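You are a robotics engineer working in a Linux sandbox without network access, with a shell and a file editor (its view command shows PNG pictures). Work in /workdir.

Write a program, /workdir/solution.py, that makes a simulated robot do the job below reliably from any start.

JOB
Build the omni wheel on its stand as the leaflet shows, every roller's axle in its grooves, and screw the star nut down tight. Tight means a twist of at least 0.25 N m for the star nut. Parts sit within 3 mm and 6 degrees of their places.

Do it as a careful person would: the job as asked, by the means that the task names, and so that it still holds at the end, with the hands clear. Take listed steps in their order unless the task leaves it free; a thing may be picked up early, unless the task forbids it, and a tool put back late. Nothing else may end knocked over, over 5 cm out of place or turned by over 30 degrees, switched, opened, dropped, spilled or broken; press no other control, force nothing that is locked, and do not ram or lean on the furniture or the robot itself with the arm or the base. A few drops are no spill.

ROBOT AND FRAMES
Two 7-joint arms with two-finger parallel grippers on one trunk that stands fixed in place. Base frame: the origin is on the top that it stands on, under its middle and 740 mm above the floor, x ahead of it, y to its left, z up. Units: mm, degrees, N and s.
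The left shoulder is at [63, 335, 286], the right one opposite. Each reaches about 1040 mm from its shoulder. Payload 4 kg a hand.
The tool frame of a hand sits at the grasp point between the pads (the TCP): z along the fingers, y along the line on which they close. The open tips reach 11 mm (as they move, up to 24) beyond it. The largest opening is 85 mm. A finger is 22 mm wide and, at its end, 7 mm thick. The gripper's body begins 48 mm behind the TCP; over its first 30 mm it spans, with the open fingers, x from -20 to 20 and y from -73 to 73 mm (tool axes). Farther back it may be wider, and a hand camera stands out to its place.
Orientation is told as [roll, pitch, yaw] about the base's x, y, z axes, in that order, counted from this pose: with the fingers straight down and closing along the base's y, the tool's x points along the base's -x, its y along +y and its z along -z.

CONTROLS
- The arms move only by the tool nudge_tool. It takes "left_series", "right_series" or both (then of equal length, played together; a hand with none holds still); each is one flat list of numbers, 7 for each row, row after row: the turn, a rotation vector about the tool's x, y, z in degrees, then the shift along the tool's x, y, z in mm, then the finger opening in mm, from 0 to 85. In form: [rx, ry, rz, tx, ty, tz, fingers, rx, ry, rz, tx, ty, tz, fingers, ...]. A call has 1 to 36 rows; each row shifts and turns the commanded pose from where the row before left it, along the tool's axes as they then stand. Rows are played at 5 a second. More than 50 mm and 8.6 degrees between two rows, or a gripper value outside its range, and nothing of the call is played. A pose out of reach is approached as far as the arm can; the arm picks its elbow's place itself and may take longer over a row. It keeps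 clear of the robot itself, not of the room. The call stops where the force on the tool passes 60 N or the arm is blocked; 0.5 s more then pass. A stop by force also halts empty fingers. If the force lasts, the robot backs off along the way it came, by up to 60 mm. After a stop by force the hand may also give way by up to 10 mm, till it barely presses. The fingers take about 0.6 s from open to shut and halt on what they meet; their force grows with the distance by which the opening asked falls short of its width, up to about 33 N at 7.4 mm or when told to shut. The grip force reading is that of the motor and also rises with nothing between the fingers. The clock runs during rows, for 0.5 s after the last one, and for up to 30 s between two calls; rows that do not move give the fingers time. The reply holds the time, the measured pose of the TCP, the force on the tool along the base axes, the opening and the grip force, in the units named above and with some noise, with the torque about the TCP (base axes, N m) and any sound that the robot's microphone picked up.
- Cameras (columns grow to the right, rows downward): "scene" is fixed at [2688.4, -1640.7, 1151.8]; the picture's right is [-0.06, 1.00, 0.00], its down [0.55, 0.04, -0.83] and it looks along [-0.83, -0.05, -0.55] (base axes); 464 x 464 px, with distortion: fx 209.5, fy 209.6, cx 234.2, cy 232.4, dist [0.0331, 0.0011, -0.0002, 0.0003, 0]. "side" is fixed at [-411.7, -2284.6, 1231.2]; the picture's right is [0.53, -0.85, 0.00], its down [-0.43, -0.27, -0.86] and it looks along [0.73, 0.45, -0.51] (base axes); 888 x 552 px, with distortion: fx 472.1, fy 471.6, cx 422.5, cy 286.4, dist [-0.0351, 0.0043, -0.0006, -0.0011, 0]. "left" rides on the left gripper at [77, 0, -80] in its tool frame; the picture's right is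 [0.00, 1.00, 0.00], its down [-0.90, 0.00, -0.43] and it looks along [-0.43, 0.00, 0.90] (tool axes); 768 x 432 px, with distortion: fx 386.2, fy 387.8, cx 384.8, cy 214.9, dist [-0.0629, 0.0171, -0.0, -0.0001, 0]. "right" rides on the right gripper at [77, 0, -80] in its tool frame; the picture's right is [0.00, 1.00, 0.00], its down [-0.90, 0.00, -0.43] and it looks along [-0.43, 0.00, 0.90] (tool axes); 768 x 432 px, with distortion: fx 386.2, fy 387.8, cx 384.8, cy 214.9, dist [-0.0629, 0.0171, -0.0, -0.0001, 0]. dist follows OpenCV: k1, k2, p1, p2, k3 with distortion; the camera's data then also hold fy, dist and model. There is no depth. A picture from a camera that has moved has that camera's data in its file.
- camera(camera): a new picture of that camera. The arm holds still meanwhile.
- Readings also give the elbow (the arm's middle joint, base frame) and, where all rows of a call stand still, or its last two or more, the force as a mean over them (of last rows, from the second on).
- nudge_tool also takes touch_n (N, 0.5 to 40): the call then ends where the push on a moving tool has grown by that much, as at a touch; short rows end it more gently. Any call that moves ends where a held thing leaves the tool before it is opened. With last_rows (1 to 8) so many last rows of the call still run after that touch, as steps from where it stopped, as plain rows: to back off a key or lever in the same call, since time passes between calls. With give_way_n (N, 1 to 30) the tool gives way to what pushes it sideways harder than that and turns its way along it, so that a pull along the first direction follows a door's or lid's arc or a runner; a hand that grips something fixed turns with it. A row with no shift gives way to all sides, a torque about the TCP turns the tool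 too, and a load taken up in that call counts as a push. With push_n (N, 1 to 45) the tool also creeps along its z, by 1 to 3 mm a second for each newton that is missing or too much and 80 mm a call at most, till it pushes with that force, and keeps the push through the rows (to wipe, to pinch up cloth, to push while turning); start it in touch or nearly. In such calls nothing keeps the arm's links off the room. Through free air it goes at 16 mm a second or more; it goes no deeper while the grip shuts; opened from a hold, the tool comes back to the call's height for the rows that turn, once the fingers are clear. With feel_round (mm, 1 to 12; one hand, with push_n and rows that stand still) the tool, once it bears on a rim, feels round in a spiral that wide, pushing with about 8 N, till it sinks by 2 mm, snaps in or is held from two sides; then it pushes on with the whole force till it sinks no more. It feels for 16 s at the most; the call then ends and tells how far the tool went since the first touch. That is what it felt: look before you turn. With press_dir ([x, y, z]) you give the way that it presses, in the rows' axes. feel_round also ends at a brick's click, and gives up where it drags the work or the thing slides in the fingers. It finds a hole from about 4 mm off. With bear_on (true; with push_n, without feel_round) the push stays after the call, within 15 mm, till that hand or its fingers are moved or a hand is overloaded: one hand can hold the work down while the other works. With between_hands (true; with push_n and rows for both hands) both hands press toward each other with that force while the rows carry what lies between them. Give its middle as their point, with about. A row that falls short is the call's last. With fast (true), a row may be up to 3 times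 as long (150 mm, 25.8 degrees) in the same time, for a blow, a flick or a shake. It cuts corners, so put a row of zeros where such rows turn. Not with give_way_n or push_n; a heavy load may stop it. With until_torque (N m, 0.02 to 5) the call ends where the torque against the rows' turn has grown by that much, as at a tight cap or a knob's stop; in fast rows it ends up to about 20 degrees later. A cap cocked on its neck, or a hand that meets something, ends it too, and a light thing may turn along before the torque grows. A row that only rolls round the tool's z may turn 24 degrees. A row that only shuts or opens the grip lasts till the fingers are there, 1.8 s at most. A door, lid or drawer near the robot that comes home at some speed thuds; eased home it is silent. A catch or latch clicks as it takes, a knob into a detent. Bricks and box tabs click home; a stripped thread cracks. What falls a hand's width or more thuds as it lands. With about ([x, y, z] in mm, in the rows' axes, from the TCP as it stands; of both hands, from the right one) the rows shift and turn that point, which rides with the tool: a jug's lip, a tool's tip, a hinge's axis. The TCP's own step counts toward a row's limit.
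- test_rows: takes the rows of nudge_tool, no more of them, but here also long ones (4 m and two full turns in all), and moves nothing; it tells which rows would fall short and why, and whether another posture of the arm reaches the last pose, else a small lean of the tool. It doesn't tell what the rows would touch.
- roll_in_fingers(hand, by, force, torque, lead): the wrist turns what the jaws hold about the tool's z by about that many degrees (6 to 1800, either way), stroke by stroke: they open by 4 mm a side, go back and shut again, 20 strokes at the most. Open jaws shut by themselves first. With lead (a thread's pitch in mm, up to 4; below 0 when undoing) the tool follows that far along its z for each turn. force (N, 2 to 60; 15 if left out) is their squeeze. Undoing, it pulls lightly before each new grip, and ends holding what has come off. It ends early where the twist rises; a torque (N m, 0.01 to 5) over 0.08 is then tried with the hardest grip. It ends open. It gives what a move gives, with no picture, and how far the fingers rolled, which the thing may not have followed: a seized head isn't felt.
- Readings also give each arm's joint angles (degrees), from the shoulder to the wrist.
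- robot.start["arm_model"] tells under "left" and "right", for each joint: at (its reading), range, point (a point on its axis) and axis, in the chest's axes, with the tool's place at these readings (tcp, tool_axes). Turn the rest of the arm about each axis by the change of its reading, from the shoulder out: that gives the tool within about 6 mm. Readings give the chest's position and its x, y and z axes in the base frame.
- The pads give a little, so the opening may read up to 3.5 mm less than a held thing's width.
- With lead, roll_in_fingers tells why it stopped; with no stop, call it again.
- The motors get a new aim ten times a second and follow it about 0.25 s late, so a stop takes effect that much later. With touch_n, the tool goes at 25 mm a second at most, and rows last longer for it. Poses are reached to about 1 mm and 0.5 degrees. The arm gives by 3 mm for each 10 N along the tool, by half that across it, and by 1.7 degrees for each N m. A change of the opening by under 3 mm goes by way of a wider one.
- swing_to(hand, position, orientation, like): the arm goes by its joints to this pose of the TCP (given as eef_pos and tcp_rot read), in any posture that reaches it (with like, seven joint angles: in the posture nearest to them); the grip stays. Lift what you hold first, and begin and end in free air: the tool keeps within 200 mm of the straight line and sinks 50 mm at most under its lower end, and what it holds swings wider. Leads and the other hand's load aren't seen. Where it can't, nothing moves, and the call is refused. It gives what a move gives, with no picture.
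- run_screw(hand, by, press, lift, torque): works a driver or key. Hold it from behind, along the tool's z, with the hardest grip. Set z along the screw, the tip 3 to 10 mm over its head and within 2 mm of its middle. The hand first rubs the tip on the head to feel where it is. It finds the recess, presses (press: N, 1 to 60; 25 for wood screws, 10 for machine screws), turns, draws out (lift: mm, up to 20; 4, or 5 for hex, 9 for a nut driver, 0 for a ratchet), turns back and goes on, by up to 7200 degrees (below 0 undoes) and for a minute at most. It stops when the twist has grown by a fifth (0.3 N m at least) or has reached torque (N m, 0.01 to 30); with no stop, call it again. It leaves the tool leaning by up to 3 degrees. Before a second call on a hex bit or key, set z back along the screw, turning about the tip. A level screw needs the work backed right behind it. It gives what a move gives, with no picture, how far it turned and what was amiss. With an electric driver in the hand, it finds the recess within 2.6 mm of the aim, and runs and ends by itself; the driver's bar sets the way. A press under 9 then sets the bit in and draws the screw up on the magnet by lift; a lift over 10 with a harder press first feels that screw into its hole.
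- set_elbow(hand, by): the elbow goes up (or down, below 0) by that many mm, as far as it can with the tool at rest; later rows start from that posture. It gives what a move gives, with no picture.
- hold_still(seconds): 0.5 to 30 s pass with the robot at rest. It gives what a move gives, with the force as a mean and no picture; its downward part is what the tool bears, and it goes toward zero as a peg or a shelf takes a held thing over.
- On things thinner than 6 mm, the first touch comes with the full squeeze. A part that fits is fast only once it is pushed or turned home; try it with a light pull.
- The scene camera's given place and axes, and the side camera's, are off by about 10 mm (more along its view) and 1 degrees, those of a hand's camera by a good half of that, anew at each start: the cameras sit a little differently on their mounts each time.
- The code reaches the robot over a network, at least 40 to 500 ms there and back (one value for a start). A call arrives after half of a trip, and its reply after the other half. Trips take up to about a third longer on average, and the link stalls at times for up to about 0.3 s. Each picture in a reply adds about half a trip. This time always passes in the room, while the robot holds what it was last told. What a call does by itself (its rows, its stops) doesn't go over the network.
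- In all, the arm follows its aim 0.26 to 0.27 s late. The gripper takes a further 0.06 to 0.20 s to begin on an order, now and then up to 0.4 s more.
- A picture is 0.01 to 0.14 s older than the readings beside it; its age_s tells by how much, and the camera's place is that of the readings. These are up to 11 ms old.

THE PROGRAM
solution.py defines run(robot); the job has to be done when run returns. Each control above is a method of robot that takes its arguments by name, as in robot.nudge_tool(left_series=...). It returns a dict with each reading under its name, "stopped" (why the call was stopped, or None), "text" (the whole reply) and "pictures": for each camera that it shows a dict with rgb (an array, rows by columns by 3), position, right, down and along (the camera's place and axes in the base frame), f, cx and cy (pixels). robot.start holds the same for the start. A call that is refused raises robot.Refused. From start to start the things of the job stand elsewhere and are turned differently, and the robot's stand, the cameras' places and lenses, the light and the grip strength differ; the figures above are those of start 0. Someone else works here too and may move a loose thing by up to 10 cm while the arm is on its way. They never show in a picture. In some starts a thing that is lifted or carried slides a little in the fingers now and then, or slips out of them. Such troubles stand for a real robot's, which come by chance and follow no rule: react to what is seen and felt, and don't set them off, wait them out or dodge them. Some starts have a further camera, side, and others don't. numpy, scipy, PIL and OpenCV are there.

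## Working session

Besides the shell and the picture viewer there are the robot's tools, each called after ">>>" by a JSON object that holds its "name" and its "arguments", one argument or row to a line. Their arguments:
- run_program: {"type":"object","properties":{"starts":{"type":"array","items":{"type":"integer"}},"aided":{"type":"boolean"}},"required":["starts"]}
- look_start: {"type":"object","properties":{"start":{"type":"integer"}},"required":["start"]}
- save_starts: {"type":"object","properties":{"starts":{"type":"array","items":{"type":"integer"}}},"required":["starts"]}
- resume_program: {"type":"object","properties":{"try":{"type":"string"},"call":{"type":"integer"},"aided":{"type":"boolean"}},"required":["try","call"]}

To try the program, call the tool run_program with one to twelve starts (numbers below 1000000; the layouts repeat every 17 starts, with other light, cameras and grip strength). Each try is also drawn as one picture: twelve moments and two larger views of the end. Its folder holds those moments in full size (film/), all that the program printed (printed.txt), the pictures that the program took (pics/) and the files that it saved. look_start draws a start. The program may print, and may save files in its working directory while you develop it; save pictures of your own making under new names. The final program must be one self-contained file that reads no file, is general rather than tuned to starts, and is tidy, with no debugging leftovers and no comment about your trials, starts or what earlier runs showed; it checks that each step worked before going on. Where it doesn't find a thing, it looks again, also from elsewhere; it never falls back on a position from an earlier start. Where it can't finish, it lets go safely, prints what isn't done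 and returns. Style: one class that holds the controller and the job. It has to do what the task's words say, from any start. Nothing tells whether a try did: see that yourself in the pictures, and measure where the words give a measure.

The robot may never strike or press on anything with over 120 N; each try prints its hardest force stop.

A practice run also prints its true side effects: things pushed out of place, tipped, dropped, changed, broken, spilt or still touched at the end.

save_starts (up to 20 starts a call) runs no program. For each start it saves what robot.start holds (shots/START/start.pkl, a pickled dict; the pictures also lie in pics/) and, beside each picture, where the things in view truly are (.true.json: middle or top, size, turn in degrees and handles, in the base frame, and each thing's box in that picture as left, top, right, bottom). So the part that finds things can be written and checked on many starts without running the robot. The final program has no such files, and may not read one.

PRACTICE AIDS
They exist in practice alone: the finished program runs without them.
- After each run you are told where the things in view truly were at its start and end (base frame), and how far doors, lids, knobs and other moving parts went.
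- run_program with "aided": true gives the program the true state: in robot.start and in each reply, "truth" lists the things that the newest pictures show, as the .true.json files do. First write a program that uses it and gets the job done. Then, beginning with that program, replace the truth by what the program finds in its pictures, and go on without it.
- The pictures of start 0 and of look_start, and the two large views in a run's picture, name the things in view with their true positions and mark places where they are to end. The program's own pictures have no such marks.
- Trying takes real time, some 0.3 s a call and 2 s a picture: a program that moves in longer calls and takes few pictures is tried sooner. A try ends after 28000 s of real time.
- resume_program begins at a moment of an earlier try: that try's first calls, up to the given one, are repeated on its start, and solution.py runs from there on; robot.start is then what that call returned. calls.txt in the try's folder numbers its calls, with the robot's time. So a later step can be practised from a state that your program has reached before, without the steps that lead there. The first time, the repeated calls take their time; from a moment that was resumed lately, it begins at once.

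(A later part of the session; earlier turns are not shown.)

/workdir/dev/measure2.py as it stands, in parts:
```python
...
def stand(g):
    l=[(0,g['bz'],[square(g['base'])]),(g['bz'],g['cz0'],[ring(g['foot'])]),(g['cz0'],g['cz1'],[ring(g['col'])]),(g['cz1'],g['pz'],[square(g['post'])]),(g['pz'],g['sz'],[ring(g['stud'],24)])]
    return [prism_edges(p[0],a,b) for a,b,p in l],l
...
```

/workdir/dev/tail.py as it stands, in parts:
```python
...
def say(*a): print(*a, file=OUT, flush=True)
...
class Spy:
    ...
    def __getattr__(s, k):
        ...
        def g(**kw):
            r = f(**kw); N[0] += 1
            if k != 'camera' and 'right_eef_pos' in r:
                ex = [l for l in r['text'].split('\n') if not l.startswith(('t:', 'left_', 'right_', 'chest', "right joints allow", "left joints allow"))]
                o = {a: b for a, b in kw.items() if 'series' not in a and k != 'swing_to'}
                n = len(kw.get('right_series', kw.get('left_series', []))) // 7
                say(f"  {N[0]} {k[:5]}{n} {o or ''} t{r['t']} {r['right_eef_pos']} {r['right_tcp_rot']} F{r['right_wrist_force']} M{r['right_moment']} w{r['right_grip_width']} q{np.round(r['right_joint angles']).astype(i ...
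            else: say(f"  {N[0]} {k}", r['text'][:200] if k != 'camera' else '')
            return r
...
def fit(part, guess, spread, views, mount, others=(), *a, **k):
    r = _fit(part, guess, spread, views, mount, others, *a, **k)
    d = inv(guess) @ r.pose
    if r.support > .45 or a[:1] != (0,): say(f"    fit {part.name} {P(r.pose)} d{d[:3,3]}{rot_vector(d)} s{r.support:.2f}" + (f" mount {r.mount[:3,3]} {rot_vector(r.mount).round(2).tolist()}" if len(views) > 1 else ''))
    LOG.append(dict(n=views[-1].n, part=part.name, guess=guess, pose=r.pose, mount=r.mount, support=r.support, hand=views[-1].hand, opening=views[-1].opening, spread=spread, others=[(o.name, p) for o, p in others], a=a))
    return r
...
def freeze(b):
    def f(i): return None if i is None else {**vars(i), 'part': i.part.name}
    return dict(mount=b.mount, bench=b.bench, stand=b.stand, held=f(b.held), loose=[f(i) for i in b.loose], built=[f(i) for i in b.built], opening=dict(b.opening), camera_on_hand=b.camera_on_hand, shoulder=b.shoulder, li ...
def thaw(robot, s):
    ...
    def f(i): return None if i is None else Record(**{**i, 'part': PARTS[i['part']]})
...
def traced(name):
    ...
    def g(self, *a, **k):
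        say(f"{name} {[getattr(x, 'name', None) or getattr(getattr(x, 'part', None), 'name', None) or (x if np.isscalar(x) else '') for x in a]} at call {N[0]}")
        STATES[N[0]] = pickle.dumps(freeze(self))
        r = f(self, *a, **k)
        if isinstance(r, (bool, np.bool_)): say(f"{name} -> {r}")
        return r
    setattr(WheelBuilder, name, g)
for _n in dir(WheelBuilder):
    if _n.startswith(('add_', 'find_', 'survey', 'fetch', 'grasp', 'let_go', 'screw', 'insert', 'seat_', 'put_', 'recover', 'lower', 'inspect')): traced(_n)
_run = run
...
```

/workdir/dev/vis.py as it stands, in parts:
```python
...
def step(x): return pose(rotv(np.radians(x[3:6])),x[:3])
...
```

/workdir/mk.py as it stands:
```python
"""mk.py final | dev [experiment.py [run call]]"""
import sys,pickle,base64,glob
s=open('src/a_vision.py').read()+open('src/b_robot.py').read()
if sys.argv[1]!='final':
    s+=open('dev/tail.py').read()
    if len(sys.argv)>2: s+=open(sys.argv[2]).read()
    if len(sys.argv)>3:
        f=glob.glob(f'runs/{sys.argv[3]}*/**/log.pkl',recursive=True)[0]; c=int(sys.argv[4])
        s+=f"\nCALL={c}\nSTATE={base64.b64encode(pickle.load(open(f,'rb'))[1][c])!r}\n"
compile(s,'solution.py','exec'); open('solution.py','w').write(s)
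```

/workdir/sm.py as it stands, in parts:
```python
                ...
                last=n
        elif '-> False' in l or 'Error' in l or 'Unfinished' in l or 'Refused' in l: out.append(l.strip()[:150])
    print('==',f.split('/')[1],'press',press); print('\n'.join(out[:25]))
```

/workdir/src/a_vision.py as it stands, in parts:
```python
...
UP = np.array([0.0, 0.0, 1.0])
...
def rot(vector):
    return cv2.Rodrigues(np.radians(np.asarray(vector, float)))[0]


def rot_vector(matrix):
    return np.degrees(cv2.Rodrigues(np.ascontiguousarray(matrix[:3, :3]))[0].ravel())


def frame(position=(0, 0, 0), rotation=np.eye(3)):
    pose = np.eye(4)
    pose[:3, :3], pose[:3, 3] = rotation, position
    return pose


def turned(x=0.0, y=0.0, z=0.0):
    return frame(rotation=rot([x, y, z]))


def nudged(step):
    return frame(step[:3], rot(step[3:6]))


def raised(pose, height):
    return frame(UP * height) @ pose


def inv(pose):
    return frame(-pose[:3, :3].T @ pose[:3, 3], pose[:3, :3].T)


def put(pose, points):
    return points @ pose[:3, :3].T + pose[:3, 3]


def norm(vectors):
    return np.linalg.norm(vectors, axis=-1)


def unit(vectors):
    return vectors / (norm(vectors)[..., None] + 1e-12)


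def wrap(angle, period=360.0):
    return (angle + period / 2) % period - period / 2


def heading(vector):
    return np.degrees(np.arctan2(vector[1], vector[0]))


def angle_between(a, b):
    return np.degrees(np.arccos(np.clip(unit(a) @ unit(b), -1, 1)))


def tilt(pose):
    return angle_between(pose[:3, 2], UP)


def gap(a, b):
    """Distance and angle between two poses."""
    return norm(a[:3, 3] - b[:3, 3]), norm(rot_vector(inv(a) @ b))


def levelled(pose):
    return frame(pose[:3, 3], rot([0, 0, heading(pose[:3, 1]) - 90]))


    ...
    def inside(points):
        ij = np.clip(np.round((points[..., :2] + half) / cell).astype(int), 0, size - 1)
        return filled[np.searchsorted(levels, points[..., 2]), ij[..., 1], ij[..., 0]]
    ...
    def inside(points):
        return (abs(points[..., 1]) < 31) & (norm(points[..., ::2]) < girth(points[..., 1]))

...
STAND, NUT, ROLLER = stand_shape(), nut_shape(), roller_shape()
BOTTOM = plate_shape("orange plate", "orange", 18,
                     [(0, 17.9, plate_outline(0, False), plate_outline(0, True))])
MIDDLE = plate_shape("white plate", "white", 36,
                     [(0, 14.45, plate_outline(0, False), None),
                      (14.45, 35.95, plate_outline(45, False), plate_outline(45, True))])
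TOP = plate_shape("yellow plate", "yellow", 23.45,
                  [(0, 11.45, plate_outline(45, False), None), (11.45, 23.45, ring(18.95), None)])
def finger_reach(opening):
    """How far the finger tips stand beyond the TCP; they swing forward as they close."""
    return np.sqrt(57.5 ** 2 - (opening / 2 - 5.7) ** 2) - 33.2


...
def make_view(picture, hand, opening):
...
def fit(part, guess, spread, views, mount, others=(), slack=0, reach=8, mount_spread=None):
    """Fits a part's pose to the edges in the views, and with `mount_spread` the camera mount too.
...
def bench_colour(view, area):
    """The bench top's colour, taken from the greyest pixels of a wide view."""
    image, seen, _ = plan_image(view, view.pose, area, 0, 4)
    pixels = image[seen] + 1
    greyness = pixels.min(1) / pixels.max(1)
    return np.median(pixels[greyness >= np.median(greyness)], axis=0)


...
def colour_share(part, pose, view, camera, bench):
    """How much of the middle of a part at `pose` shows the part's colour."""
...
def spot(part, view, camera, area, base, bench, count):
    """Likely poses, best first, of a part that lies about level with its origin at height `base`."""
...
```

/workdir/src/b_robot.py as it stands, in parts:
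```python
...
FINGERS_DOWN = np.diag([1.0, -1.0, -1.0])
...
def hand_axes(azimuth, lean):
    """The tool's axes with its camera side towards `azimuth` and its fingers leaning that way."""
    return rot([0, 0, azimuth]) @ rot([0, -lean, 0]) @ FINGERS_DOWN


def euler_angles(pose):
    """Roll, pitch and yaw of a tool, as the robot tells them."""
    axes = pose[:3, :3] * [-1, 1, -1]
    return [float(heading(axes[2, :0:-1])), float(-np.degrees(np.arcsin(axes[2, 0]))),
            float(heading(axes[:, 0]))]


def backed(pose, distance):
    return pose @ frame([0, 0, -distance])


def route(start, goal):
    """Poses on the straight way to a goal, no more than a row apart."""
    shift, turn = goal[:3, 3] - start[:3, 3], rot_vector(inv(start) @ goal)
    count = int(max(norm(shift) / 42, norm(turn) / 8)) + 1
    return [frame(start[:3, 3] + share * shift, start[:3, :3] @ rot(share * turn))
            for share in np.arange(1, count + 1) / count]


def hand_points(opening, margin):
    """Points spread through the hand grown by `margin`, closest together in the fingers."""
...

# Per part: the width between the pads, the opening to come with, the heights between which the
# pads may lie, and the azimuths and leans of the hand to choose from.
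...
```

```bash
cd /workdir && cp src/b_robot.py dev/b_robot_v1.py && python3 - <<'E'
s=open('src/b_robot.py').read()
head=s[:s.index('# Per part: the width')]
body='''# Per part: the width between the pads and how far its reading may be off, the opening to come
# with, the heights between which the pads may lie, and the hand's azimuths and leans to choose from.
GRIPS = {
    BOTTOM.name: Record(width=58, doubt=4, opening=74, low=3, high=18,
                        azimuths=range(0, 360, 90), leans=(30, 35, 40)),
    MIDDLE.name: Record(width=58, doubt=4, opening=74, low=19, high=36,
                        azimuths=range(45, 360, 90), leans=(0, 10, 20, 30, 40)),
    TOP.name: Record(width=38, doubt=4, opening=56, low=13.5, high=23.5,
                     azimuths=range(0, 360, 30), leans=(0, 15, 25, 35, 40, 45, 50)),
    NUT.name: Record(width=39.6, doubt=3, opening=58, low=5, high=19,
                     azimuths=range(0, 360, 60), leans=(0, 15, 25, 35, 40, 45, 50)),
    ROLLER.name: Record(width=62, doubt=1.3, opening=76,
                        azimuths=(0, 180), leans=(0, 10, 20, 30, 40, 45, 50)),
}


def grip_pose(part, azimuth, lean):
    """The tool's pose in the frame of the part that it grips; a roller is held by its axle's ends."""
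    grip, axes, slope = GRIPS[part.name], hand_axes(azimuth, lean), np.radians(lean)
    if part is ROLLER:
        tips = 7.5 * axes[:, 2]
    else:
        tips = rot([0, 0, azimuth]) @ [(grip.high - grip.low) * np.tan(slope) / 2, 0,
                                       grip.low + 11 * np.sin(slope)]
    return frame(tips - finger_reach(grip.width) * axes[:, 2], axes)


# ---------------------------------------------------------------- the job

WORK_AREA = ((100, 1080), (-440, 80))
SURVEY = np.array([(560, -200), (760, -200), (270, -210)])
SURVEY_SHIFTS = ((0, 0), (40, 90), (-30, -70))
TRAVEL_HEIGHT, STAND_OFF = 225, 85
COLLAR_TOP, POST_TOP, THREAD_TOP, STUD_TOP = 41.8, 117.8, 128.0, 138.0
AXLE_RADIUS, AXLE_DEPTH, BARREL_RADIUS = 46.2, 4.2, 16.3
PITCH, TIGHT = 1.25, 0.45


class Mishap(Exception):
    """A step went other than planned and can be tried again."""


class Unfinished(Exception):
    """A step of the job cannot be done."""


class WheelBuilder:
    def __init__(self, robot):
        self.robot, self.reading = robot, robot.start
        self.opening = {"left": 85.0, "right": 85.0}
        arm = robot.start["arm_model"]["right"]
        shoulder, elbow, wrist = np.array(arm["point"])[[1, 3, 5]]
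        self.shoulder = shoulder + robot.start["chest position"]
        self.links = norm(np.array([elbow - shoulder, wrist - elbow, arm["tcp"] - wrist]))
        self.camera_on_hand = inv(self.hand()) @ make_view(robot.start["pictures"]["right"], None, 0).pose
        self.mount = np.eye(4)
        self.bench = self.stand = self.held = None
        self.loose, self.built, self.vacant = [], [], []

    # ------------------------------------------------------------ moving

    def hand(self, side="right"):
        roll, pitch, yaw = self.reading[f"{side}_tcp_rot"]
        axes = rot([0, 0, yaw]) @ rot([0, pitch, 0]) @ rot([roll, 0, 0]) @ np.diag([-1.0, 1.0, -1.0])
        return frame(self.reading[f"{side}_eef_pos"], axes)

    def width(self):
        return self.reading["right_grip_width"]

    def force(self):
        return np.array(self.reading["right_wrist_force"])

    def posture(self, pose):
        """The right arm's joint angles at a pose, with the elbow up, and how far it is stretched."""
        upper, fore, hand = self.links
        line = pose[:3, 3] - hand * pose[:3, 2] - self.shoulder
        stretch, across = norm(line), unit(np.cross(UP, line))
        along = min((stretch ** 2 + upper ** 2 - fore ** 2) / (2 * stretch), upper)
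        elbow = along * unit(line) + np.sqrt(upper ** 2 - along ** 2) * np.cross(unit(line), across)
        forearm = unit(line - elbow)
        hinge = np.cross(forearm, pose[:3, 2])
        joints = [heading(line), heading([elbow @ UP, np.cross(UP, elbow) @ across]), 0.0,
                  angle_between(elbow, forearm),
                  heading([hinge @ across, np.cross(hinge, across) @ forearm]),
                  angle_between(forearm, pose[:3, 2]),
                  heading([-hinge @ pose[:3, 1], hinge @ pose[:3, 0]])]
        return np.array(joints), stretch

    def strain(self, pose):
        """Grows as a pose nears the limits of the arm or the leaflet's side of the bench."""
        joints, stretch = self.posture(pose)
        twist, bend, roll = abs(joints[4:])
        body = put(pose, np.array([[100, 0, -80], [0, 0, -280]]))
        excess = [(stretch - 690) / 2, (290 - stretch) / 2, 22 - bend, bend - 103, (twist - 65) / 4,
                  (roll - 150) / 6, *(body[:, 1] + 20 - 0.36 * body[:, 2]) / 6]
        return (np.maximum(excess, 0) ** 2).sum()

    def order(self, control, **arguments):
        """Calls a control; tells whether it ran to its end, and notices a part slipping out."""
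        self.reading = control(**arguments)
        stop = self.reading["stopped"] or ""
        if self.held is not None and self.held.firm:
            if "left the tool" in stop or abs(self.width() - self.held.width) > 2.5:
                raise Mishap(f"the {self.held.part.name} slipped")
        return not stop and "out of reach" not in self.reading["text"]

    def play(self, path, rest=0, side="right", **options):
        """Plays one row for each pose and then `rest` still ones; tells whether nothing stopped it."""
        poses = [self.hand(side), *path]
        poses += poses[-1:] * rest
        steps = [inv(a) @ b for a, b in zip(poses, poses[1:])]
        rows = [[*rot_vector(step).round(4), *step[:3, 3].round(4), self.opening[side]] for step in steps]
        calls = [{f"{side}_series": np.ravel(rows[i:i + 36]).tolist()} for i in range(0, len(rows), 36)]
        return all(self.order(self.robot.nudge_tool, **series, **options) for series in calls)

    def move(self, goal, rest=2, **options):
        return self.play(route(self.hand(), goal), rest, **options)

    def feel(self, goal, force):
        """Creeps towards a pose; tells whether it got there without a touch of that force."""
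        return self.move(goal, rest=0, touch_n=force)

    def swing(self, goal, joints, side="right"):
        try:
            self.order(self.robot.swing_to, hand=side, position=goal[:3, 3].tolist(),
                       orientation=euler_angles(goal), like=np.clip(joints, -170, 170).tolist())
        except self.robot.Refused:
            self.play(route(self.hand(side), goal), side=side)

    def rise(self):
        if self.hand()[2, 3] < TRAVEL_HEIGHT - 10:
            self.move(at_height(self.hand(), TRAVEL_HEIGHT), rest=0)

    def travel(self, goal):
        """Goes to a pose in free air, crossing above everything on the bench."""
        distance, angle = gap(self.hand(), goal)
        if distance > 40 or angle > 20:
            above = at_height(goal, max(goal[2, 3], TRAVEL_HEIGHT))
            self.rise()
            self.swing(above, self.posture(above)[0])
            if gap(self.hand(), above)[0] > 40:
                raise Mishap("the arm was stopped on its way")
        self.move(goal, rest=3)
        if gap(self.hand(), goal)[0] > 15:
            raise Mishap("the arm did not get to its place")

    def settle(self, goal, tolerance, tries=12):
        """Aims anew until the hand is within `tolerance` along and about the goal's axes, or presses."""
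        for attempt in range(tries):
            error = inv(self.hand()) @ goal
            error = np.r_[error[:3, 3], rot_vector(error)]
            if np.all(abs(error) < np.array(tolerance) * (1 + attempt / 15)) or norm(self.force()) > 7:
                return
            self.move(self.hand() @ nudged(error * np.where(abs(error) > 2, 0.9, 0.5)), rest=1)

    def set_fingers(self, opening):
        self.opening["right"] = float(opening)
        self.play([], rest=3)

    def park_left_arm(self):
        """Takes the left hand over the leaflet, its elbow upright and so clear of the wall."""
        start, mirror = self.hand("left"), np.diag([1.0, -1.0, 1.0, 1.0])
        self.play(route(start, at_height(start, max(start[2, 3], 335))), side="left")
        aside = frame([480, 250, 380], hand_axes(195, 0))
        self.swing(aside, self.posture(mirror @ aside @ mirror)[0], "left")

    # ------------------------------------------------------------ looking

    def look(self):
        view = make_view(self.robot.camera(camera="right")["pictures"]["right"], None, self.width())
        view.hand = view.pose @ inv(self.camera_on_hand)
        return view

    def gaze(self, point, azimuth, lean, distance):
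        """The hand's pose that has `point` in the middle of the picture."""
        pose = frame(rotation=hand_axes(azimuth, lean))
        return frame(point - put(pose @ self.camera_on_hand, UP * distance)) @ pose

    def look_down_at(self, x, y, z=0, distance=440):
        """A wide view from whichever side is easiest on the arm."""
        poses = [(self.gaze(np.array([x, y, z]), azimuth, lean, distance),
                  abs(azimuth) / 30 + abs(lean - 25) / 5)
                 for azimuth in (0, 90, -90) for lean in (5, 15, 25, 35, 45)]
        self.opening["right"] = 85.0
        self.travel(min(poses, key=lambda entry: self.strain(entry[0]) + entry[1])[0])
        return self.look()

    def obstacles(self, but=None):
        things = [(STAND, self.stand)] if self.stand is not None else []
        return things + [(item.part, item.pose) for item in self.built + self.loose if item is not but]

    def refit(self, part, guess, views, spread, but=None, slack=12):
        """The fit of a part near `guess`, or None unless edges and colour bear it out."""
        if part is ROLLER:
            spread = [*spread[:4], 0.01, spread[5]]
        others = self.obstacles(but)
        if self.held is not None:
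            others.append((self.held.part, views[-1].hand @ self.held.pose))
        others = [(other, pose) for other, pose in others if norm(pose[:2, 3] - guess[:2, 3]) < 150
                  and (other is not part or gap(pose, guess)[0] > 25)]
        result = fit(part, guess, spread, views, self.mount, others, slack, 8 if slack else 4)
        camera = views[-1].pose @ self.mount
        if part.colour == "black" and colour_share(part, result.pose, views[-1], camera, self.bench) < 0.7:
            return None
        return result if result.support > 0.6 else None

    def note(self, part, view, area=WORK_AREA, floor=7):
        """Adds to the loose parts those of one kind that a view shows lying at about height `floor`."""
        base, count, spread = floor, 3, [5, 5, 8, 4, 4, 5]
        if part is ROLLER:
            base, count, spread = floor + 19, 12, [5, 5, 1.5, 1, 1, 5]
        for guess in spot(part, view, view.pose @ self.mount, area, base, self.bench, count):
            result = self.refit(part, guess, [view], spread, slack=0)
            if result is None or (part.colour == "black" and self.is_taken(part, result.pose)):
                continue
            worth = result.support - gap(result.pose, view.pose)[0] / 1000
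            rivals = [item for item in self.loose if item.part is part
                      and (part is not ROLLER or gap(item.pose, result.pose)[0] < 30)]
            if all(worth > item.worth for item in rivals):
                self.forget(rivals)
                self.loose.append(Record(part=part, pose=result.pose, worth=worth))

    def is_taken(self, part, pose):
        """Whether a dark patch at this pose belongs to another part or is a pocket of the wheel."""
        pockets = [self.pocket(item, turn) for item in self.built if item.part in (BOTTOM, MIDDLE)
                   for turn in range(0, 360, 45)]
        return any(norm(pose[:2, 3] - pocket[:2, 3]) < 12
                   and abs(wrap(heading(pose[:3, 0]) - heading(pocket[:3, 0]), 180)) < 20
                   for pocket in pockets) or any(
            norm(pose[:2, 3] - place[:2, 3]) < other.radius and pose[2, 3] < place[2, 3] + other.height + 8
            for other, place in self.obstacles() if other not in (part, STAND, ROLLER))

    def forget(self, items):
        self.loose = [item for item in self.loose if all(item is not other for other in items)]

    def calibrate(self, part, pose, views, stations, others=()):
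        """Fits a part and the camera's true place on the hand to views from several sides."""
        result = Record(pose=pose, mount=self.mount)
        for azimuth, lean, distance in stations:
            self.travel(self.gaze(put(result.pose, UP * 30), azimuth, lean, distance))
            views = views + [self.look()]
            for slack in (30, 4):
                result = fit(part, result.pose, [6, 6, 1, 0.3, 0.3, 3], views, result.mount, others, slack,
                             mount_spread=[3, 3, 5, 0.5, 0.5, 0.5])
        return result

    def find_stand(self):
        """Finds the stand with a camera whose place on the hand is at first known only roughly."""
        for x, y in np.vstack([SURVEY[:2] + shift for shift in SURVEY_SHIFTS]):
            view = self.look_down_at(x, y)
            if self.bench is None:
                self.bench = bench_colour(view, WORK_AREA)
            mounts = [frame(UP * forward) for forward in range(-24, 25, 8)]
            fits = [fit(STAND, guess, [5, 5, 2, 0.5, 0.5, 4], [view], mount, reach=5) for mount in mounts
                    for guess in spot(STAND, view, view.pose @ mount, WORK_AREA, 0, self.bench, 1)]
            best = max(fits, key=lambda result: result.support, default=None)
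            if best is not None and best.support > 0.5:
                self.mount = best.mount
                result = self.calibrate(STAND, best.pose, [view], ((0, 0, 300), (-100, 0, 280), (110, 20, 280)))
                if result.support > 0.5:
                    self.stand, self.mount = levelled(at_height(result.pose, 0)), result.mount
                    return
        raise Unfinished("the stand was not found")

    def survey(self, parts, shift=(0, 0)):
        for x, y in SURVEY + shift:
            view = self.look_down_at(x, y)
            for part in parts:
                self.note(part, view)

    def search(self, part):
        """Looks afresh for the loose parts of one kind, also on top of what is built."""
        self.forget([item for item in self.loose if item.part is part])
        (x, y), top = self.stand[:2, 3], self.next_seat()[2, 3]
        view = self.look_down_at(x, y, top, 330)
        for floor in [top - 3] if part is ROLLER else np.arange(top, THREAD_TOP, 15):
            self.note(part, view, ((x - 130, x + 130), (y - 130, y + 130)), floor)
        self.survey([part])

    # ------------------------------------------------------------ picking up and letting go

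    def crowding(self, poses, opening, but=None):
        """Grows as the hand at any of these poses comes near the bench or a known part."""
        cost = 0.0
        for margin, weight in ((0.5, 200), (4, 8)):
            points = np.vstack([put(pose, hand_points(opening, margin)) for pose in poses])
            points = points[points[:, 2] < STUD_TOP]
            cost += weight * (points[:, 2] < 0).any()
            for part, pose in self.obstacles(but):
                near = points[norm(points[:, :2] - pose[:2, 3]) < part.radius + 5]
                cost += weight * part.inside(put(inv(pose), near)).any()
        return cost

    def plan_place(self, part, seat, grip):
        """Of the turns that the part's symmetry allows, the cost and seat easiest for the hand."""
        seats = [seat @ turned(z=turn) for turn in range(0, 360, part.period)]
        costs = [self.strain(s @ grip) + self.strain(at_height(s, STUD_TOP + 15) @ grip) for s in seats]
        return min(costs), seats[int(np.argmin(costs))]

    def plan_grip(self, item, seat, failed):
        """The cost and the grip that suit best both where a part lies and where it goes."""
        part, style, plans = item.part, GRIPS[item.part.name], []
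        for azimuth in style.azimuths:
            for lean in style.leans:
                grip = grip_pose(part, azimuth, lean)
                grasp = item.pose @ grip
                cost = lean / 4 + self.strain(grasp) + self.strain(backed(grasp, STAND_OFF))
                cost += 40 * sum(np.all(np.less(gap(grasp, other), (10, 15))) for other in failed)
                if part is not ROLLER:
                    cost += self.plan_place(part, seat, grip)[0]
                plans.append((cost, grip))
        plans = sorted(plans, key=lambda plan: plan[0])[:14]
        plans = [(cost + self.crowding([backed(item.pose @ grip, d) for d in (0, 20)], style.opening, item),
                  grip) for cost, grip in plans]
        return min(plans, key=lambda plan: plan[0])

    def approach(self, item, grip):
        """Goes to the stand-off and returns close views; the depth of a black part takes two."""
        opening = self.opening["right"] = GRIPS[item.part.name].opening
        stand_off = backed(item.pose @ grip, STAND_OFF)
        if item.part.colour != "black":
            self.travel(stand_off)
            return [self.look()]
        sides = [(stand_off @ frame(shift), cost) for shift, cost in
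                 (((110, 0, 0), 0), ((70, 0, 0), 3), ((0, 90, 0), 6), ((0, -90, 0), 6))]
        self.travel(min(sides, key=lambda side: side[1] + self.strain(side[0])
                        + self.crowding([raised(side[0], -10)], opening))[0])
        first = self.look()
        self.move(stand_off, rest=3)
        return [first, self.look()]

    def fetch(self, part, seat):
        """Picks up a part of this kind, wherever it lies by now; one on the stand comes first."""
        failed, shifts = [], list(SURVEY_SHIFTS)
        for _ in range(12):
            while not any(item.part is part for item in self.loose):
                if not shifts:
                    raise Unfinished(f"no {part.name} was found")
                self.survey([part], shifts.pop(0))
            items = [item for item in self.loose if item.part is part]
            items = [item for item in items if self.off_axis(item.pose) < STAND.radius] or items
            _, grip, item = min(((*self.plan_grip(item, seat, failed), item) for item in items),
                                key=lambda plan: plan[0])
            try:
                views = self.approach(item, grip)
            except Mishap:
                failed.append(item.pose @ grip)
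                continue
            result = self.refit(part, item.pose, views, [6, 6, 6, 2 if part is ROLLER else 5, 5, 6], item, 20)
            if result is None:
                self.forget([item])
                self.note(part, views[-1])
                continue
            moved, item.pose = gap(result.pose, item.pose), result.pose
            if np.all(np.less(moved, (14, 10))):
                if self.grasp(item, grip):
                    return
                failed.append(item.pose @ grip)
        raise Unfinished(f"the {part.name} could not be picked up")

    def close_on(self, item, grasp):
        """Comes down round a part and shuts the fingers; tells whether they hold it as they should."""
        style = GRIPS[item.part.name]
        self.move(backed(grasp, 35), rest=1)
        if not self.feel(backed(grasp, 2), 6):
            return False
        self.settle(grasp, [1.0, 1.5, 0.8, 1.5, 1.5, 1.5], tries=5)
        self.set_fingers(0)
        return abs(self.width() - style.width) < style.doubt

    def grasp(self, item, grip):
        """Takes hold of a part from the stand-off and lifts it; tells whether it is in the hand."""
        part, grasp = item.part, item.pose @ grip
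        holds = self.close_on(item, grasp)
        in_hand, start = inv(self.hand()) @ item.pose, self.hand()
        if holds:
            on_post = self.off_axis(item.pose) < 10
            self.feel(raised(start, STUD_TOP + 8 - item.pose[2, 3] if on_post else 10), 15)
            self.play([], rest=3)
            if part is ROLLER and self.force()[2] < -1.8:  # too heavy: its cradle has come along
                holds = False
                self.feel(start, 5)
        if not holds or self.width() < 3:
            self.set_fingers(GRIPS[part.name].opening)
            self.move(backed(grasp, STAND_OFF))
            return False
        if part is ROLLER:
            in_hand = frame(in_hand[:3, 3] * [1, 0, 1], FINGERS_DOWN)
        elif part is not NUT and tilt(item.pose) < 3 and self.off_axis(item.pose) > 150:
            self.vacant.append(levelled(item.pose))
        self.held = Record(part=part, pose=in_hand, width=self.width(), firm=True)
        self.forget([item])
        lifted = raised(self.hand(), 14)
        self.play([lifted, *route(lifted, backed(lifted, 40 if on_post else STAND_OFF))], rest=2)
        self.check_hold(self.look())
        return True

    def check_hold(self, view):
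        """Measures anew how the held part sits in the fingers."""
        part, style = self.held.part, GRIPS[self.held.part.name]
        spread = [3, 0.5, 3, 1, 1, 1] if part is ROLLER else [3, 3, 3, 4, 4, 4]
        for slack in (12, 40):
            result = self.refit(part, view.hand @ self.held.pose, [view], spread, slack=slack)
            if result is not None and abs(self.width() - style.width) < style.doubt + 1:
                self.held.pose = inv(view.hand) @ result.pose
                return
        raise Mishap(f"the {part.name} does not sit right in the fingers")

    def carried(self):
        return self.hand() @ self.held.pose

    def off_axis(self, pose):
        return norm(pose[:2, 3] - self.stand[:2, 3])

    def let_go(self, opening, distance=STAND_OFF):
        self.held = None
        self.set_fingers(opening)
        self.move(backed(self.hand(), distance), rest=3)

    def set_down(self):
        """Lowers what the fingers hold until it rests where a plate has lain, or else straight down."""
        part, grip = self.held.part, inv(self.held.pose)
        if self.off_axis(self.carried()) < 10:
            self.feel(raised(self.hand(), max(STUD_TOP + 8 - self.carried()[2, 3], 0)), 20)
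        free = [place for place in self.vacant
                if all(gap(place, item.pose)[0] > part.radius + item.part.radius for item in self.loose)]
        goals = [raised(place, 60) @ turned(z=turn) @ turned(y=-lean) @ grip for place in free
                 for turn in range(0, 360, 30) for lean in ((0, 20, 40) if part is ROLLER else (0,))]
        if goals:
            self.travel(min(goals, key=lambda goal: self.strain(goal) + self.strain(raised(goal, -50))))
        self.feel(raised(self.hand(), -self.carried()[2, 3] - 5), 4)

    def free_hand(self, seat=None):
        """Lets go without a fall: over its seat a part is left there, elsewhere it is laid down."""
        if self.held is not None:
            self.held.firm = False
            offset = self.carried()[:3, 3] - (np.inf if seat is None else seat[:3, 3])
            if self.width() > 3 and not (norm(offset[:2]) < 5 and offset[2] < 20):
                self.set_down()
            self.let_go(min(self.width() + 16, 85), 40)
        self.rise()

    # ------------------------------------------------------------ the steps

    def next_seat(self):
        """Where the next plate or the nut belongs, on top of what is built."""
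        plates = [item for item in self.built if item.part is not ROLLER]
        turn = wrap(heading(plates[-1].pose[:3, 0]) - heading(self.stand[:3, 0]), 90) if plates else 0
        return raised(self.stand, COLLAR_TOP + sum(item.part.height for item in plates)) @ turned(z=turn)

    def pocket(self, plate, turn):
        """Where a roller lies with its axle in the plate's grooves."""
        return levelled(at_height(plate.pose, plate.top)) @ turned(z=turn) @ frame([AXLE_RADIUS, 0, -AXLE_DEPTH])

    def add(self, part, seat, place, inspect):
        """Fetches a part and places it, again if need be, until `inspect` finds it in its seat."""
        for _ in range(6):
            try:
                self.fetch(part, seat)
                place()
            except Mishap:
                self.free_hand(seat)
            pose = inspect()
            if pose is not None:
                self.built.append(Record(part=part, pose=pose, top=seat[2, 3] + part.height))
                return
            self.search(part)
        raise Unfinished(f"the {part.name} does not go into its place")

    def thread_on(self, stages, home):
        """Lowers the held part through poses on the stand's axis, and lets go at height `home`."""
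        self.travel(at_height(stages[0], STUD_TOP + 15) @ inv(self.held.pose))
        for attempt, twist in enumerate((0, 0, 1.5, -1.5, 3, -3)):
            self.check_hold(self.look())
            for stage in stages:
                goal = stage @ turned(z=twist) @ inv(self.held.pose)
                if goal[2, 3] < self.hand()[2, 3] + 2:
                    if not self.feel(goal, 8):
                        break
                    if stage[2, 3] > max(POST_TOP, home):
                        self.settle(goal, [0.6, 0.6, 0.8, 0.6, 0.6, 0.6])
            if attempt and self.carried()[2, 3] > max(POST_TOP - 3, home + 2.5):
                self.play([], rest=2, push_n=8, feel_round=4, press_dir=(-self.hand()[2, :3]).tolist())
            if self.carried()[2, 3] < home + 2.5:
                self.let_go(GRIPS[self.held.part.name].opening)
                return
            self.move(raised(self.hand(), 5))
        raise Mishap(f"the {self.held.part.name} does not go down")

    def see_on_stand(self, part, guess, low, high):
        """The pose of a part that is seen on the stand's axis between two heights, or None."""
        x, y, z = guess[:3, 3]
        for attempt in range(2):
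            near = gap(self.hand(), guess)[0] < 150 and attempt == 0
            view = self.look() if near else self.look_down_at(x + 40 * attempt, y, z, 250)
            for turn in (0, 20, 40) if part is NUT else (0,):
                result = self.refit(part, guess @ turned(z=turn), [view], [1, 1, 4, 2, 2, 5])
                if result is not None and low < result.pose[2, 3] < high and self.off_axis(result.pose) < 3:
                    return result.pose
        return None

    def add_plate(self, part):
        seat = self.next_seat()
        home = seat[2, 3]

        def place():
            aim = self.plan_place(part, seat, inv(self.held.pose))[1]
            square_on = aim @ turned(z=wrap(heading(self.stand[:3, 0]) - heading(aim[:3, 0]), 90))
            self.thread_on([*(at_height(square_on, z) for z in (STUD_TOP + 4, POST_TOP + 2, POST_TOP - 8)),
                            raised(aim, 13), raised(aim, -4)], home)

        self.add(part, seat, place, lambda: self.see_on_stand(part, seat, home - 4, home + 3))

    def add_bottom_plate(self):
        """The first plate, once it sits, also serves to refine the camera's place on the hand."""
        self.add_plate(BOTTOM)
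        plate, stations = self.built[-1], ((110, 25, 200), (20, 0, 210), (-90, 0, 210), (150, 0, 210))
        result = self.calibrate(BOTTOM, plate.pose, [], stations, [(STAND, self.stand)])
        if result.support > 0.6:
            plate.pose, self.mount = result.pose, result.mount

    def lay_roller(self, plate, turn):
        """Brings the axle over its grooves, the finger tips just above the plate, and lets it sink in."""
        self.travel(raised(self.pocket(plate, turn), 55) @ inv(self.held.pose))
        view = self.look()
        self.check_hold(view)
        result = self.refit(plate.part, plate.pose, [view], [1, 1, 1, 0.5, 0.5, 3], plate)
        if result is not None:
            plate.pose = result.pose
        goal = at_height(self.pocket(plate, turn) @ inv(self.held.pose), plate.top + 1.5 + finger_reach(62))
        for _ in range(3):
            self.settle(raised(goal, 14), [1, 0.8, 2, 1, 1, 1])
            self.feel(goal, 5)
            if self.hand()[2, 3] < goal[2, 3] + 3:
                self.settle(goal, [0.9, 0.45, 1, 1, 1, 0.8])
                self.let_go(70, 32)
                return
            self.move(raised(self.hand(), 8))
        raise Mishap("the roller does not go into its pocket")

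    def touch_roller(self, plate, turn):
        """Feels the barrel's top, which lies low enough only with the axle in both grooves."""
        seat = self.pocket(plate, turn)
        tips_on_top = raised(seat, BARREL_RADIUS + finger_reach(0)) @ frame(rotation=FINGERS_DOWN)
        self.travel(raised(tips_on_top, 16))
        for _ in range(3):
            self.set_fingers(0)
            touched = not self.feel(raised(tips_on_top, -6), 3)
            excess = self.hand()[2, 3] - tips_on_top[2, 3]
            if not touched or excess > 14:
                return None
            if excess < 2:
                return seat
            self.move(raised(tips_on_top, 20))
            self.set_fingers(70)
            pinch = at_height(tips_on_top, plate.top + 2 + finger_reach(43))
            self.feel(pinch, 5)
            self.settle(pinch, [1, 0.5, 1, 1, 1, 1])
            self.set_fingers(41)  # the barrel's ends between the pads centre it in the pocket
            self.let_go(70, 30)
        return None

    def add_rollers(self, first_turn):
        plate = self.built[-1]
        for turn in range(first_turn, 360, 90):
            self.add(ROLLER, self.pocket(plate, turn), lambda: self.lay_roller(plate, turn),
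                     lambda: self.touch_roller(plate, turn))

    def add_nut(self):
        """Leaves the nut on the stud, resting on the start of the thread."""
        seat = at_height(self.stand, THREAD_TOP)

        def place():
            aim = self.plan_place(NUT, seat, inv(self.held.pose))[1]
            self.thread_on([at_height(aim, STUD_TOP + 3), raised(aim, -6)], THREAD_TOP + 1)

        self.add(NUT, seat, place, lambda: self.see_on_stand(NUT, seat, THREAD_TOP - 8, THREAD_TOP + 6))

    def tighten_nut(self):
        """Starts the thread under a light push, then turns the nut until it bears on the plate."""
        nut, home = self.built.pop(), self.next_seat()[2, 3]
        home -= NUT.height - NUT.height
        for _ in range(3):
            upright = levelled(frame([*self.stand[:2, 3], nut.pose[2, 3]], nut.pose[:3, :3]))
            grasp = min((upright @ grip_pose(NUT, azimuth, 0) for azimuth in GRIPS[NUT.name].azimuths),
                        key=lambda pose: abs(self.posture(pose)[0][6] - 110))
            self.opening["right"] = GRIPS[NUT.name].opening
            self.travel(backed(grasp, 40))
            self.close_on(nut, grasp)
            self.play([self.hand() @ turned(z=angle) for angle in range(12, 181, 12)], rest=1,
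                      push_n=4, until_torque=0.3)
            self.set_fingers(56)
            stops = 0
            for _ in range(6):
                self.settle(frame([*self.stand[:2, 3], self.hand()[2, 3]],
                                  hand_axes(heading(self.hand()[:3, 0]), 0)), [0.5, 0.5, 1, 0.6, 0.6, 3])
                self.order(self.robot.roll_in_fingers, hand="right", by=900, lead=PITCH, force=15, torque=TIGHT)
                stops = stops + 1 if "torque asked for" in (self.reading["stopped"] or "") else 0
                if stops == 2:
                    break
            self.let_go(60)
            pose = self.see_on_stand(NUT, at_height(self.stand, home + 1), home - 4, STUD_TOP)
            if pose is None:
                break
            nut.pose = pose
            if stops == 2 and pose[2, 3] < home + 4:
                return
        raise Unfinished("the star nut is not tight on the plate")

    def get_ready(self):
        self.park_left_arm()
        self.find_stand()
        self.survey([BOTTOM, MIDDLE, TOP, NUT, ROLLER])

    def build(self):
        steps = [("finding the stand and the parts", self.get_ready),
                 ("the orange plate", self.add_bottom_plate),
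                 ("the lower rollers", lambda: self.add_rollers(0)),
                 ("the white plate", lambda: self.add_plate(MIDDLE)),
                 ("the upper rollers", lambda: self.add_rollers(45)),
                 ("the yellow plate", lambda: self.add_plate(TOP)),
                 ("putting the star nut on", self.add_nut),
                 ("tightening the star nut", self.tighten_nut)]
        try:
            while steps:
                steps[0][1]()
                steps.pop(0)
        except (Mishap, Unfinished, self.robot.Refused) as trouble:
            print(f"Stopped because {trouble}. Not done: {', '.join(name for name, _ in steps)}.")
        self.free_hand()


def run(robot):
    WheelBuilder(robot).build()
'''
body=body.replace("        home -= NUT.height - NUT.height\n","").replace("nut, home = self.built.pop(), self.next_seat()[2, 3]","nut, home = self.built.pop(), self.built[-1].top")
open('src/b_robot.py','w').write(head+body)
a=open('src/a_vision.py').read()
if 'def at_height' not in a:
    a=a.replace('''def inv(pose):''','''def at_height(pose, z):
    return raised(pose, z - pose[2, 3])


def inv(pose):''')
open('src/a_vision.py','w').write(a)
E
grep -n "SimpleNamespace\|in (BOTTOM\|not in (part" src/*.py
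```

```text
src/a_vision.py:6:from types import SimpleNamespace as Record
src/b_robot.py:269:        pockets = [self.pocket(item, turn) for item in self.built if item.part in (BOTTOM, MIDDLE)
src/b_robot.py:275:            for other, place in self.obstacles() if other not in (part, STAND, ROLLER))
```

```bash
cd /workdir && python3 - <<'E'
s=open('src/b_robot.py').read()
s=s.replace('''        if goals:
            self.travel(min(goals, key=lambda goal: self.strain(goal) + self.strain(raised(goal, -50))))
''','''        if goals:
            with suppress(Mishap):
                self.travel(min(goals, key=lambda goal: self.strain(goal) + self.strain(raised(goal, -50))))
''')
s=s.replace('''        seat = at_height(self.stand, THREAD_TOP)

        def place():
            aim = self.plan_place(NUT, seat, inv(self.held.pose))[1]
            self.thread_on([at_height(aim, STUD_TOP + 3), raised(aim, -6)], THREAD_TOP + 1)

        self.add(NUT, seat, place, lambda: self.see_on_stand(NUT, seat, THREAD_TOP - 8, THREAD_TOP + 6))
''','''        seat = self.next_seat()
        resting = at_height(seat, THREAD_TOP)

        def place():
            aim = self.plan_place(NUT, resting, inv(self.held.pose))[1]
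            self.thread_on([at_height(aim, STUD_TOP + 3), raised(aim, -6)], THREAD_TOP + 1)

        self.add(NUT, seat, place, lambda: self.see_on_stand(NUT, resting, THREAD_TOP - 8, THREAD_TOP + 6))
''')
open('src/b_robot.py','w').write(s)
a=open('src/a_vision.py').read()
a=a.replace("from types import","from contextlib import suppress\nfrom types import")
open('src/a_vision.py','w').write(a)
t=open('dev/tail.py').read()
t=t.replace("shoulder=b.shoulder, links=b.links)","shoulder=b.shoulder, links=b.links, vacant=list(b.vacant))")
t=t.replace("LOG.append(dict(n=views[-1].n,","LOG.append(dict(n=views[-1].n, first=(views[0].n, views[0].hand, views[0].opening),")
t=t.replace("('add_', 'find_', 'survey', 'fetch', 'grasp', 'let_go', 'screw', 'insert', 'seat_', 'put_', 'recover', 'lower', 'inspect')","('add_', 'find_', 'survey', 'search', 'fetch', 'grasp', 'let_go', 'thread', 'lay_', 'touch_', 'tighten', 'free_', 'set_down', 'see_')")
t=t.replace("""        r = f(self, *a, **k)
        if isinstance(r, (bool, np.bool_)): say(f"{name} -> {r}")
""","""        try: r = f(self, *a, **k)
        except (Mishap, Unfinished) as e:
            if not hasattr(e, 'said'): e.said = say(f"!! {type(e).__name__} {e} (call {N[0]})")
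            raise
        if isinstance(r, (bool, np.bool_)): say(f"{name} -> {r}")
        if name.startswith(('see_', 'touch_')) and r is None: say(f"!! {name} -> None (call {N[0]})")
""")
t=t.replace("            r = f(**kw); N[0] += 1\n","""            try: r = f(**kw); N[0] += 1
            except s.Refused as e: say(f"!! Refused {k} {e} {kw if k == 'swing_to' else ''} (call {N[0]})"); raise
""")
t=t.replace("if r.support > .45 or a[:1] != (0,):","if r.support > .55 or a[:1] != (0,):")
t=t.replace("if len(views) > 1 else ''","if 'mount_spread' in k else ''")
open('dev/tail.py','w').write(t)
m=open('sm.py').read()
m=m.replace("'-> False' in l or","'-> False' in l or l.startswith('!!') or")
open('sm.py','w').write(m)
E
python3 mk.py dev && python3 -m pyflakes solution.py 2>&1 | head
```

```text
python3.13: No module named pyflakes
```

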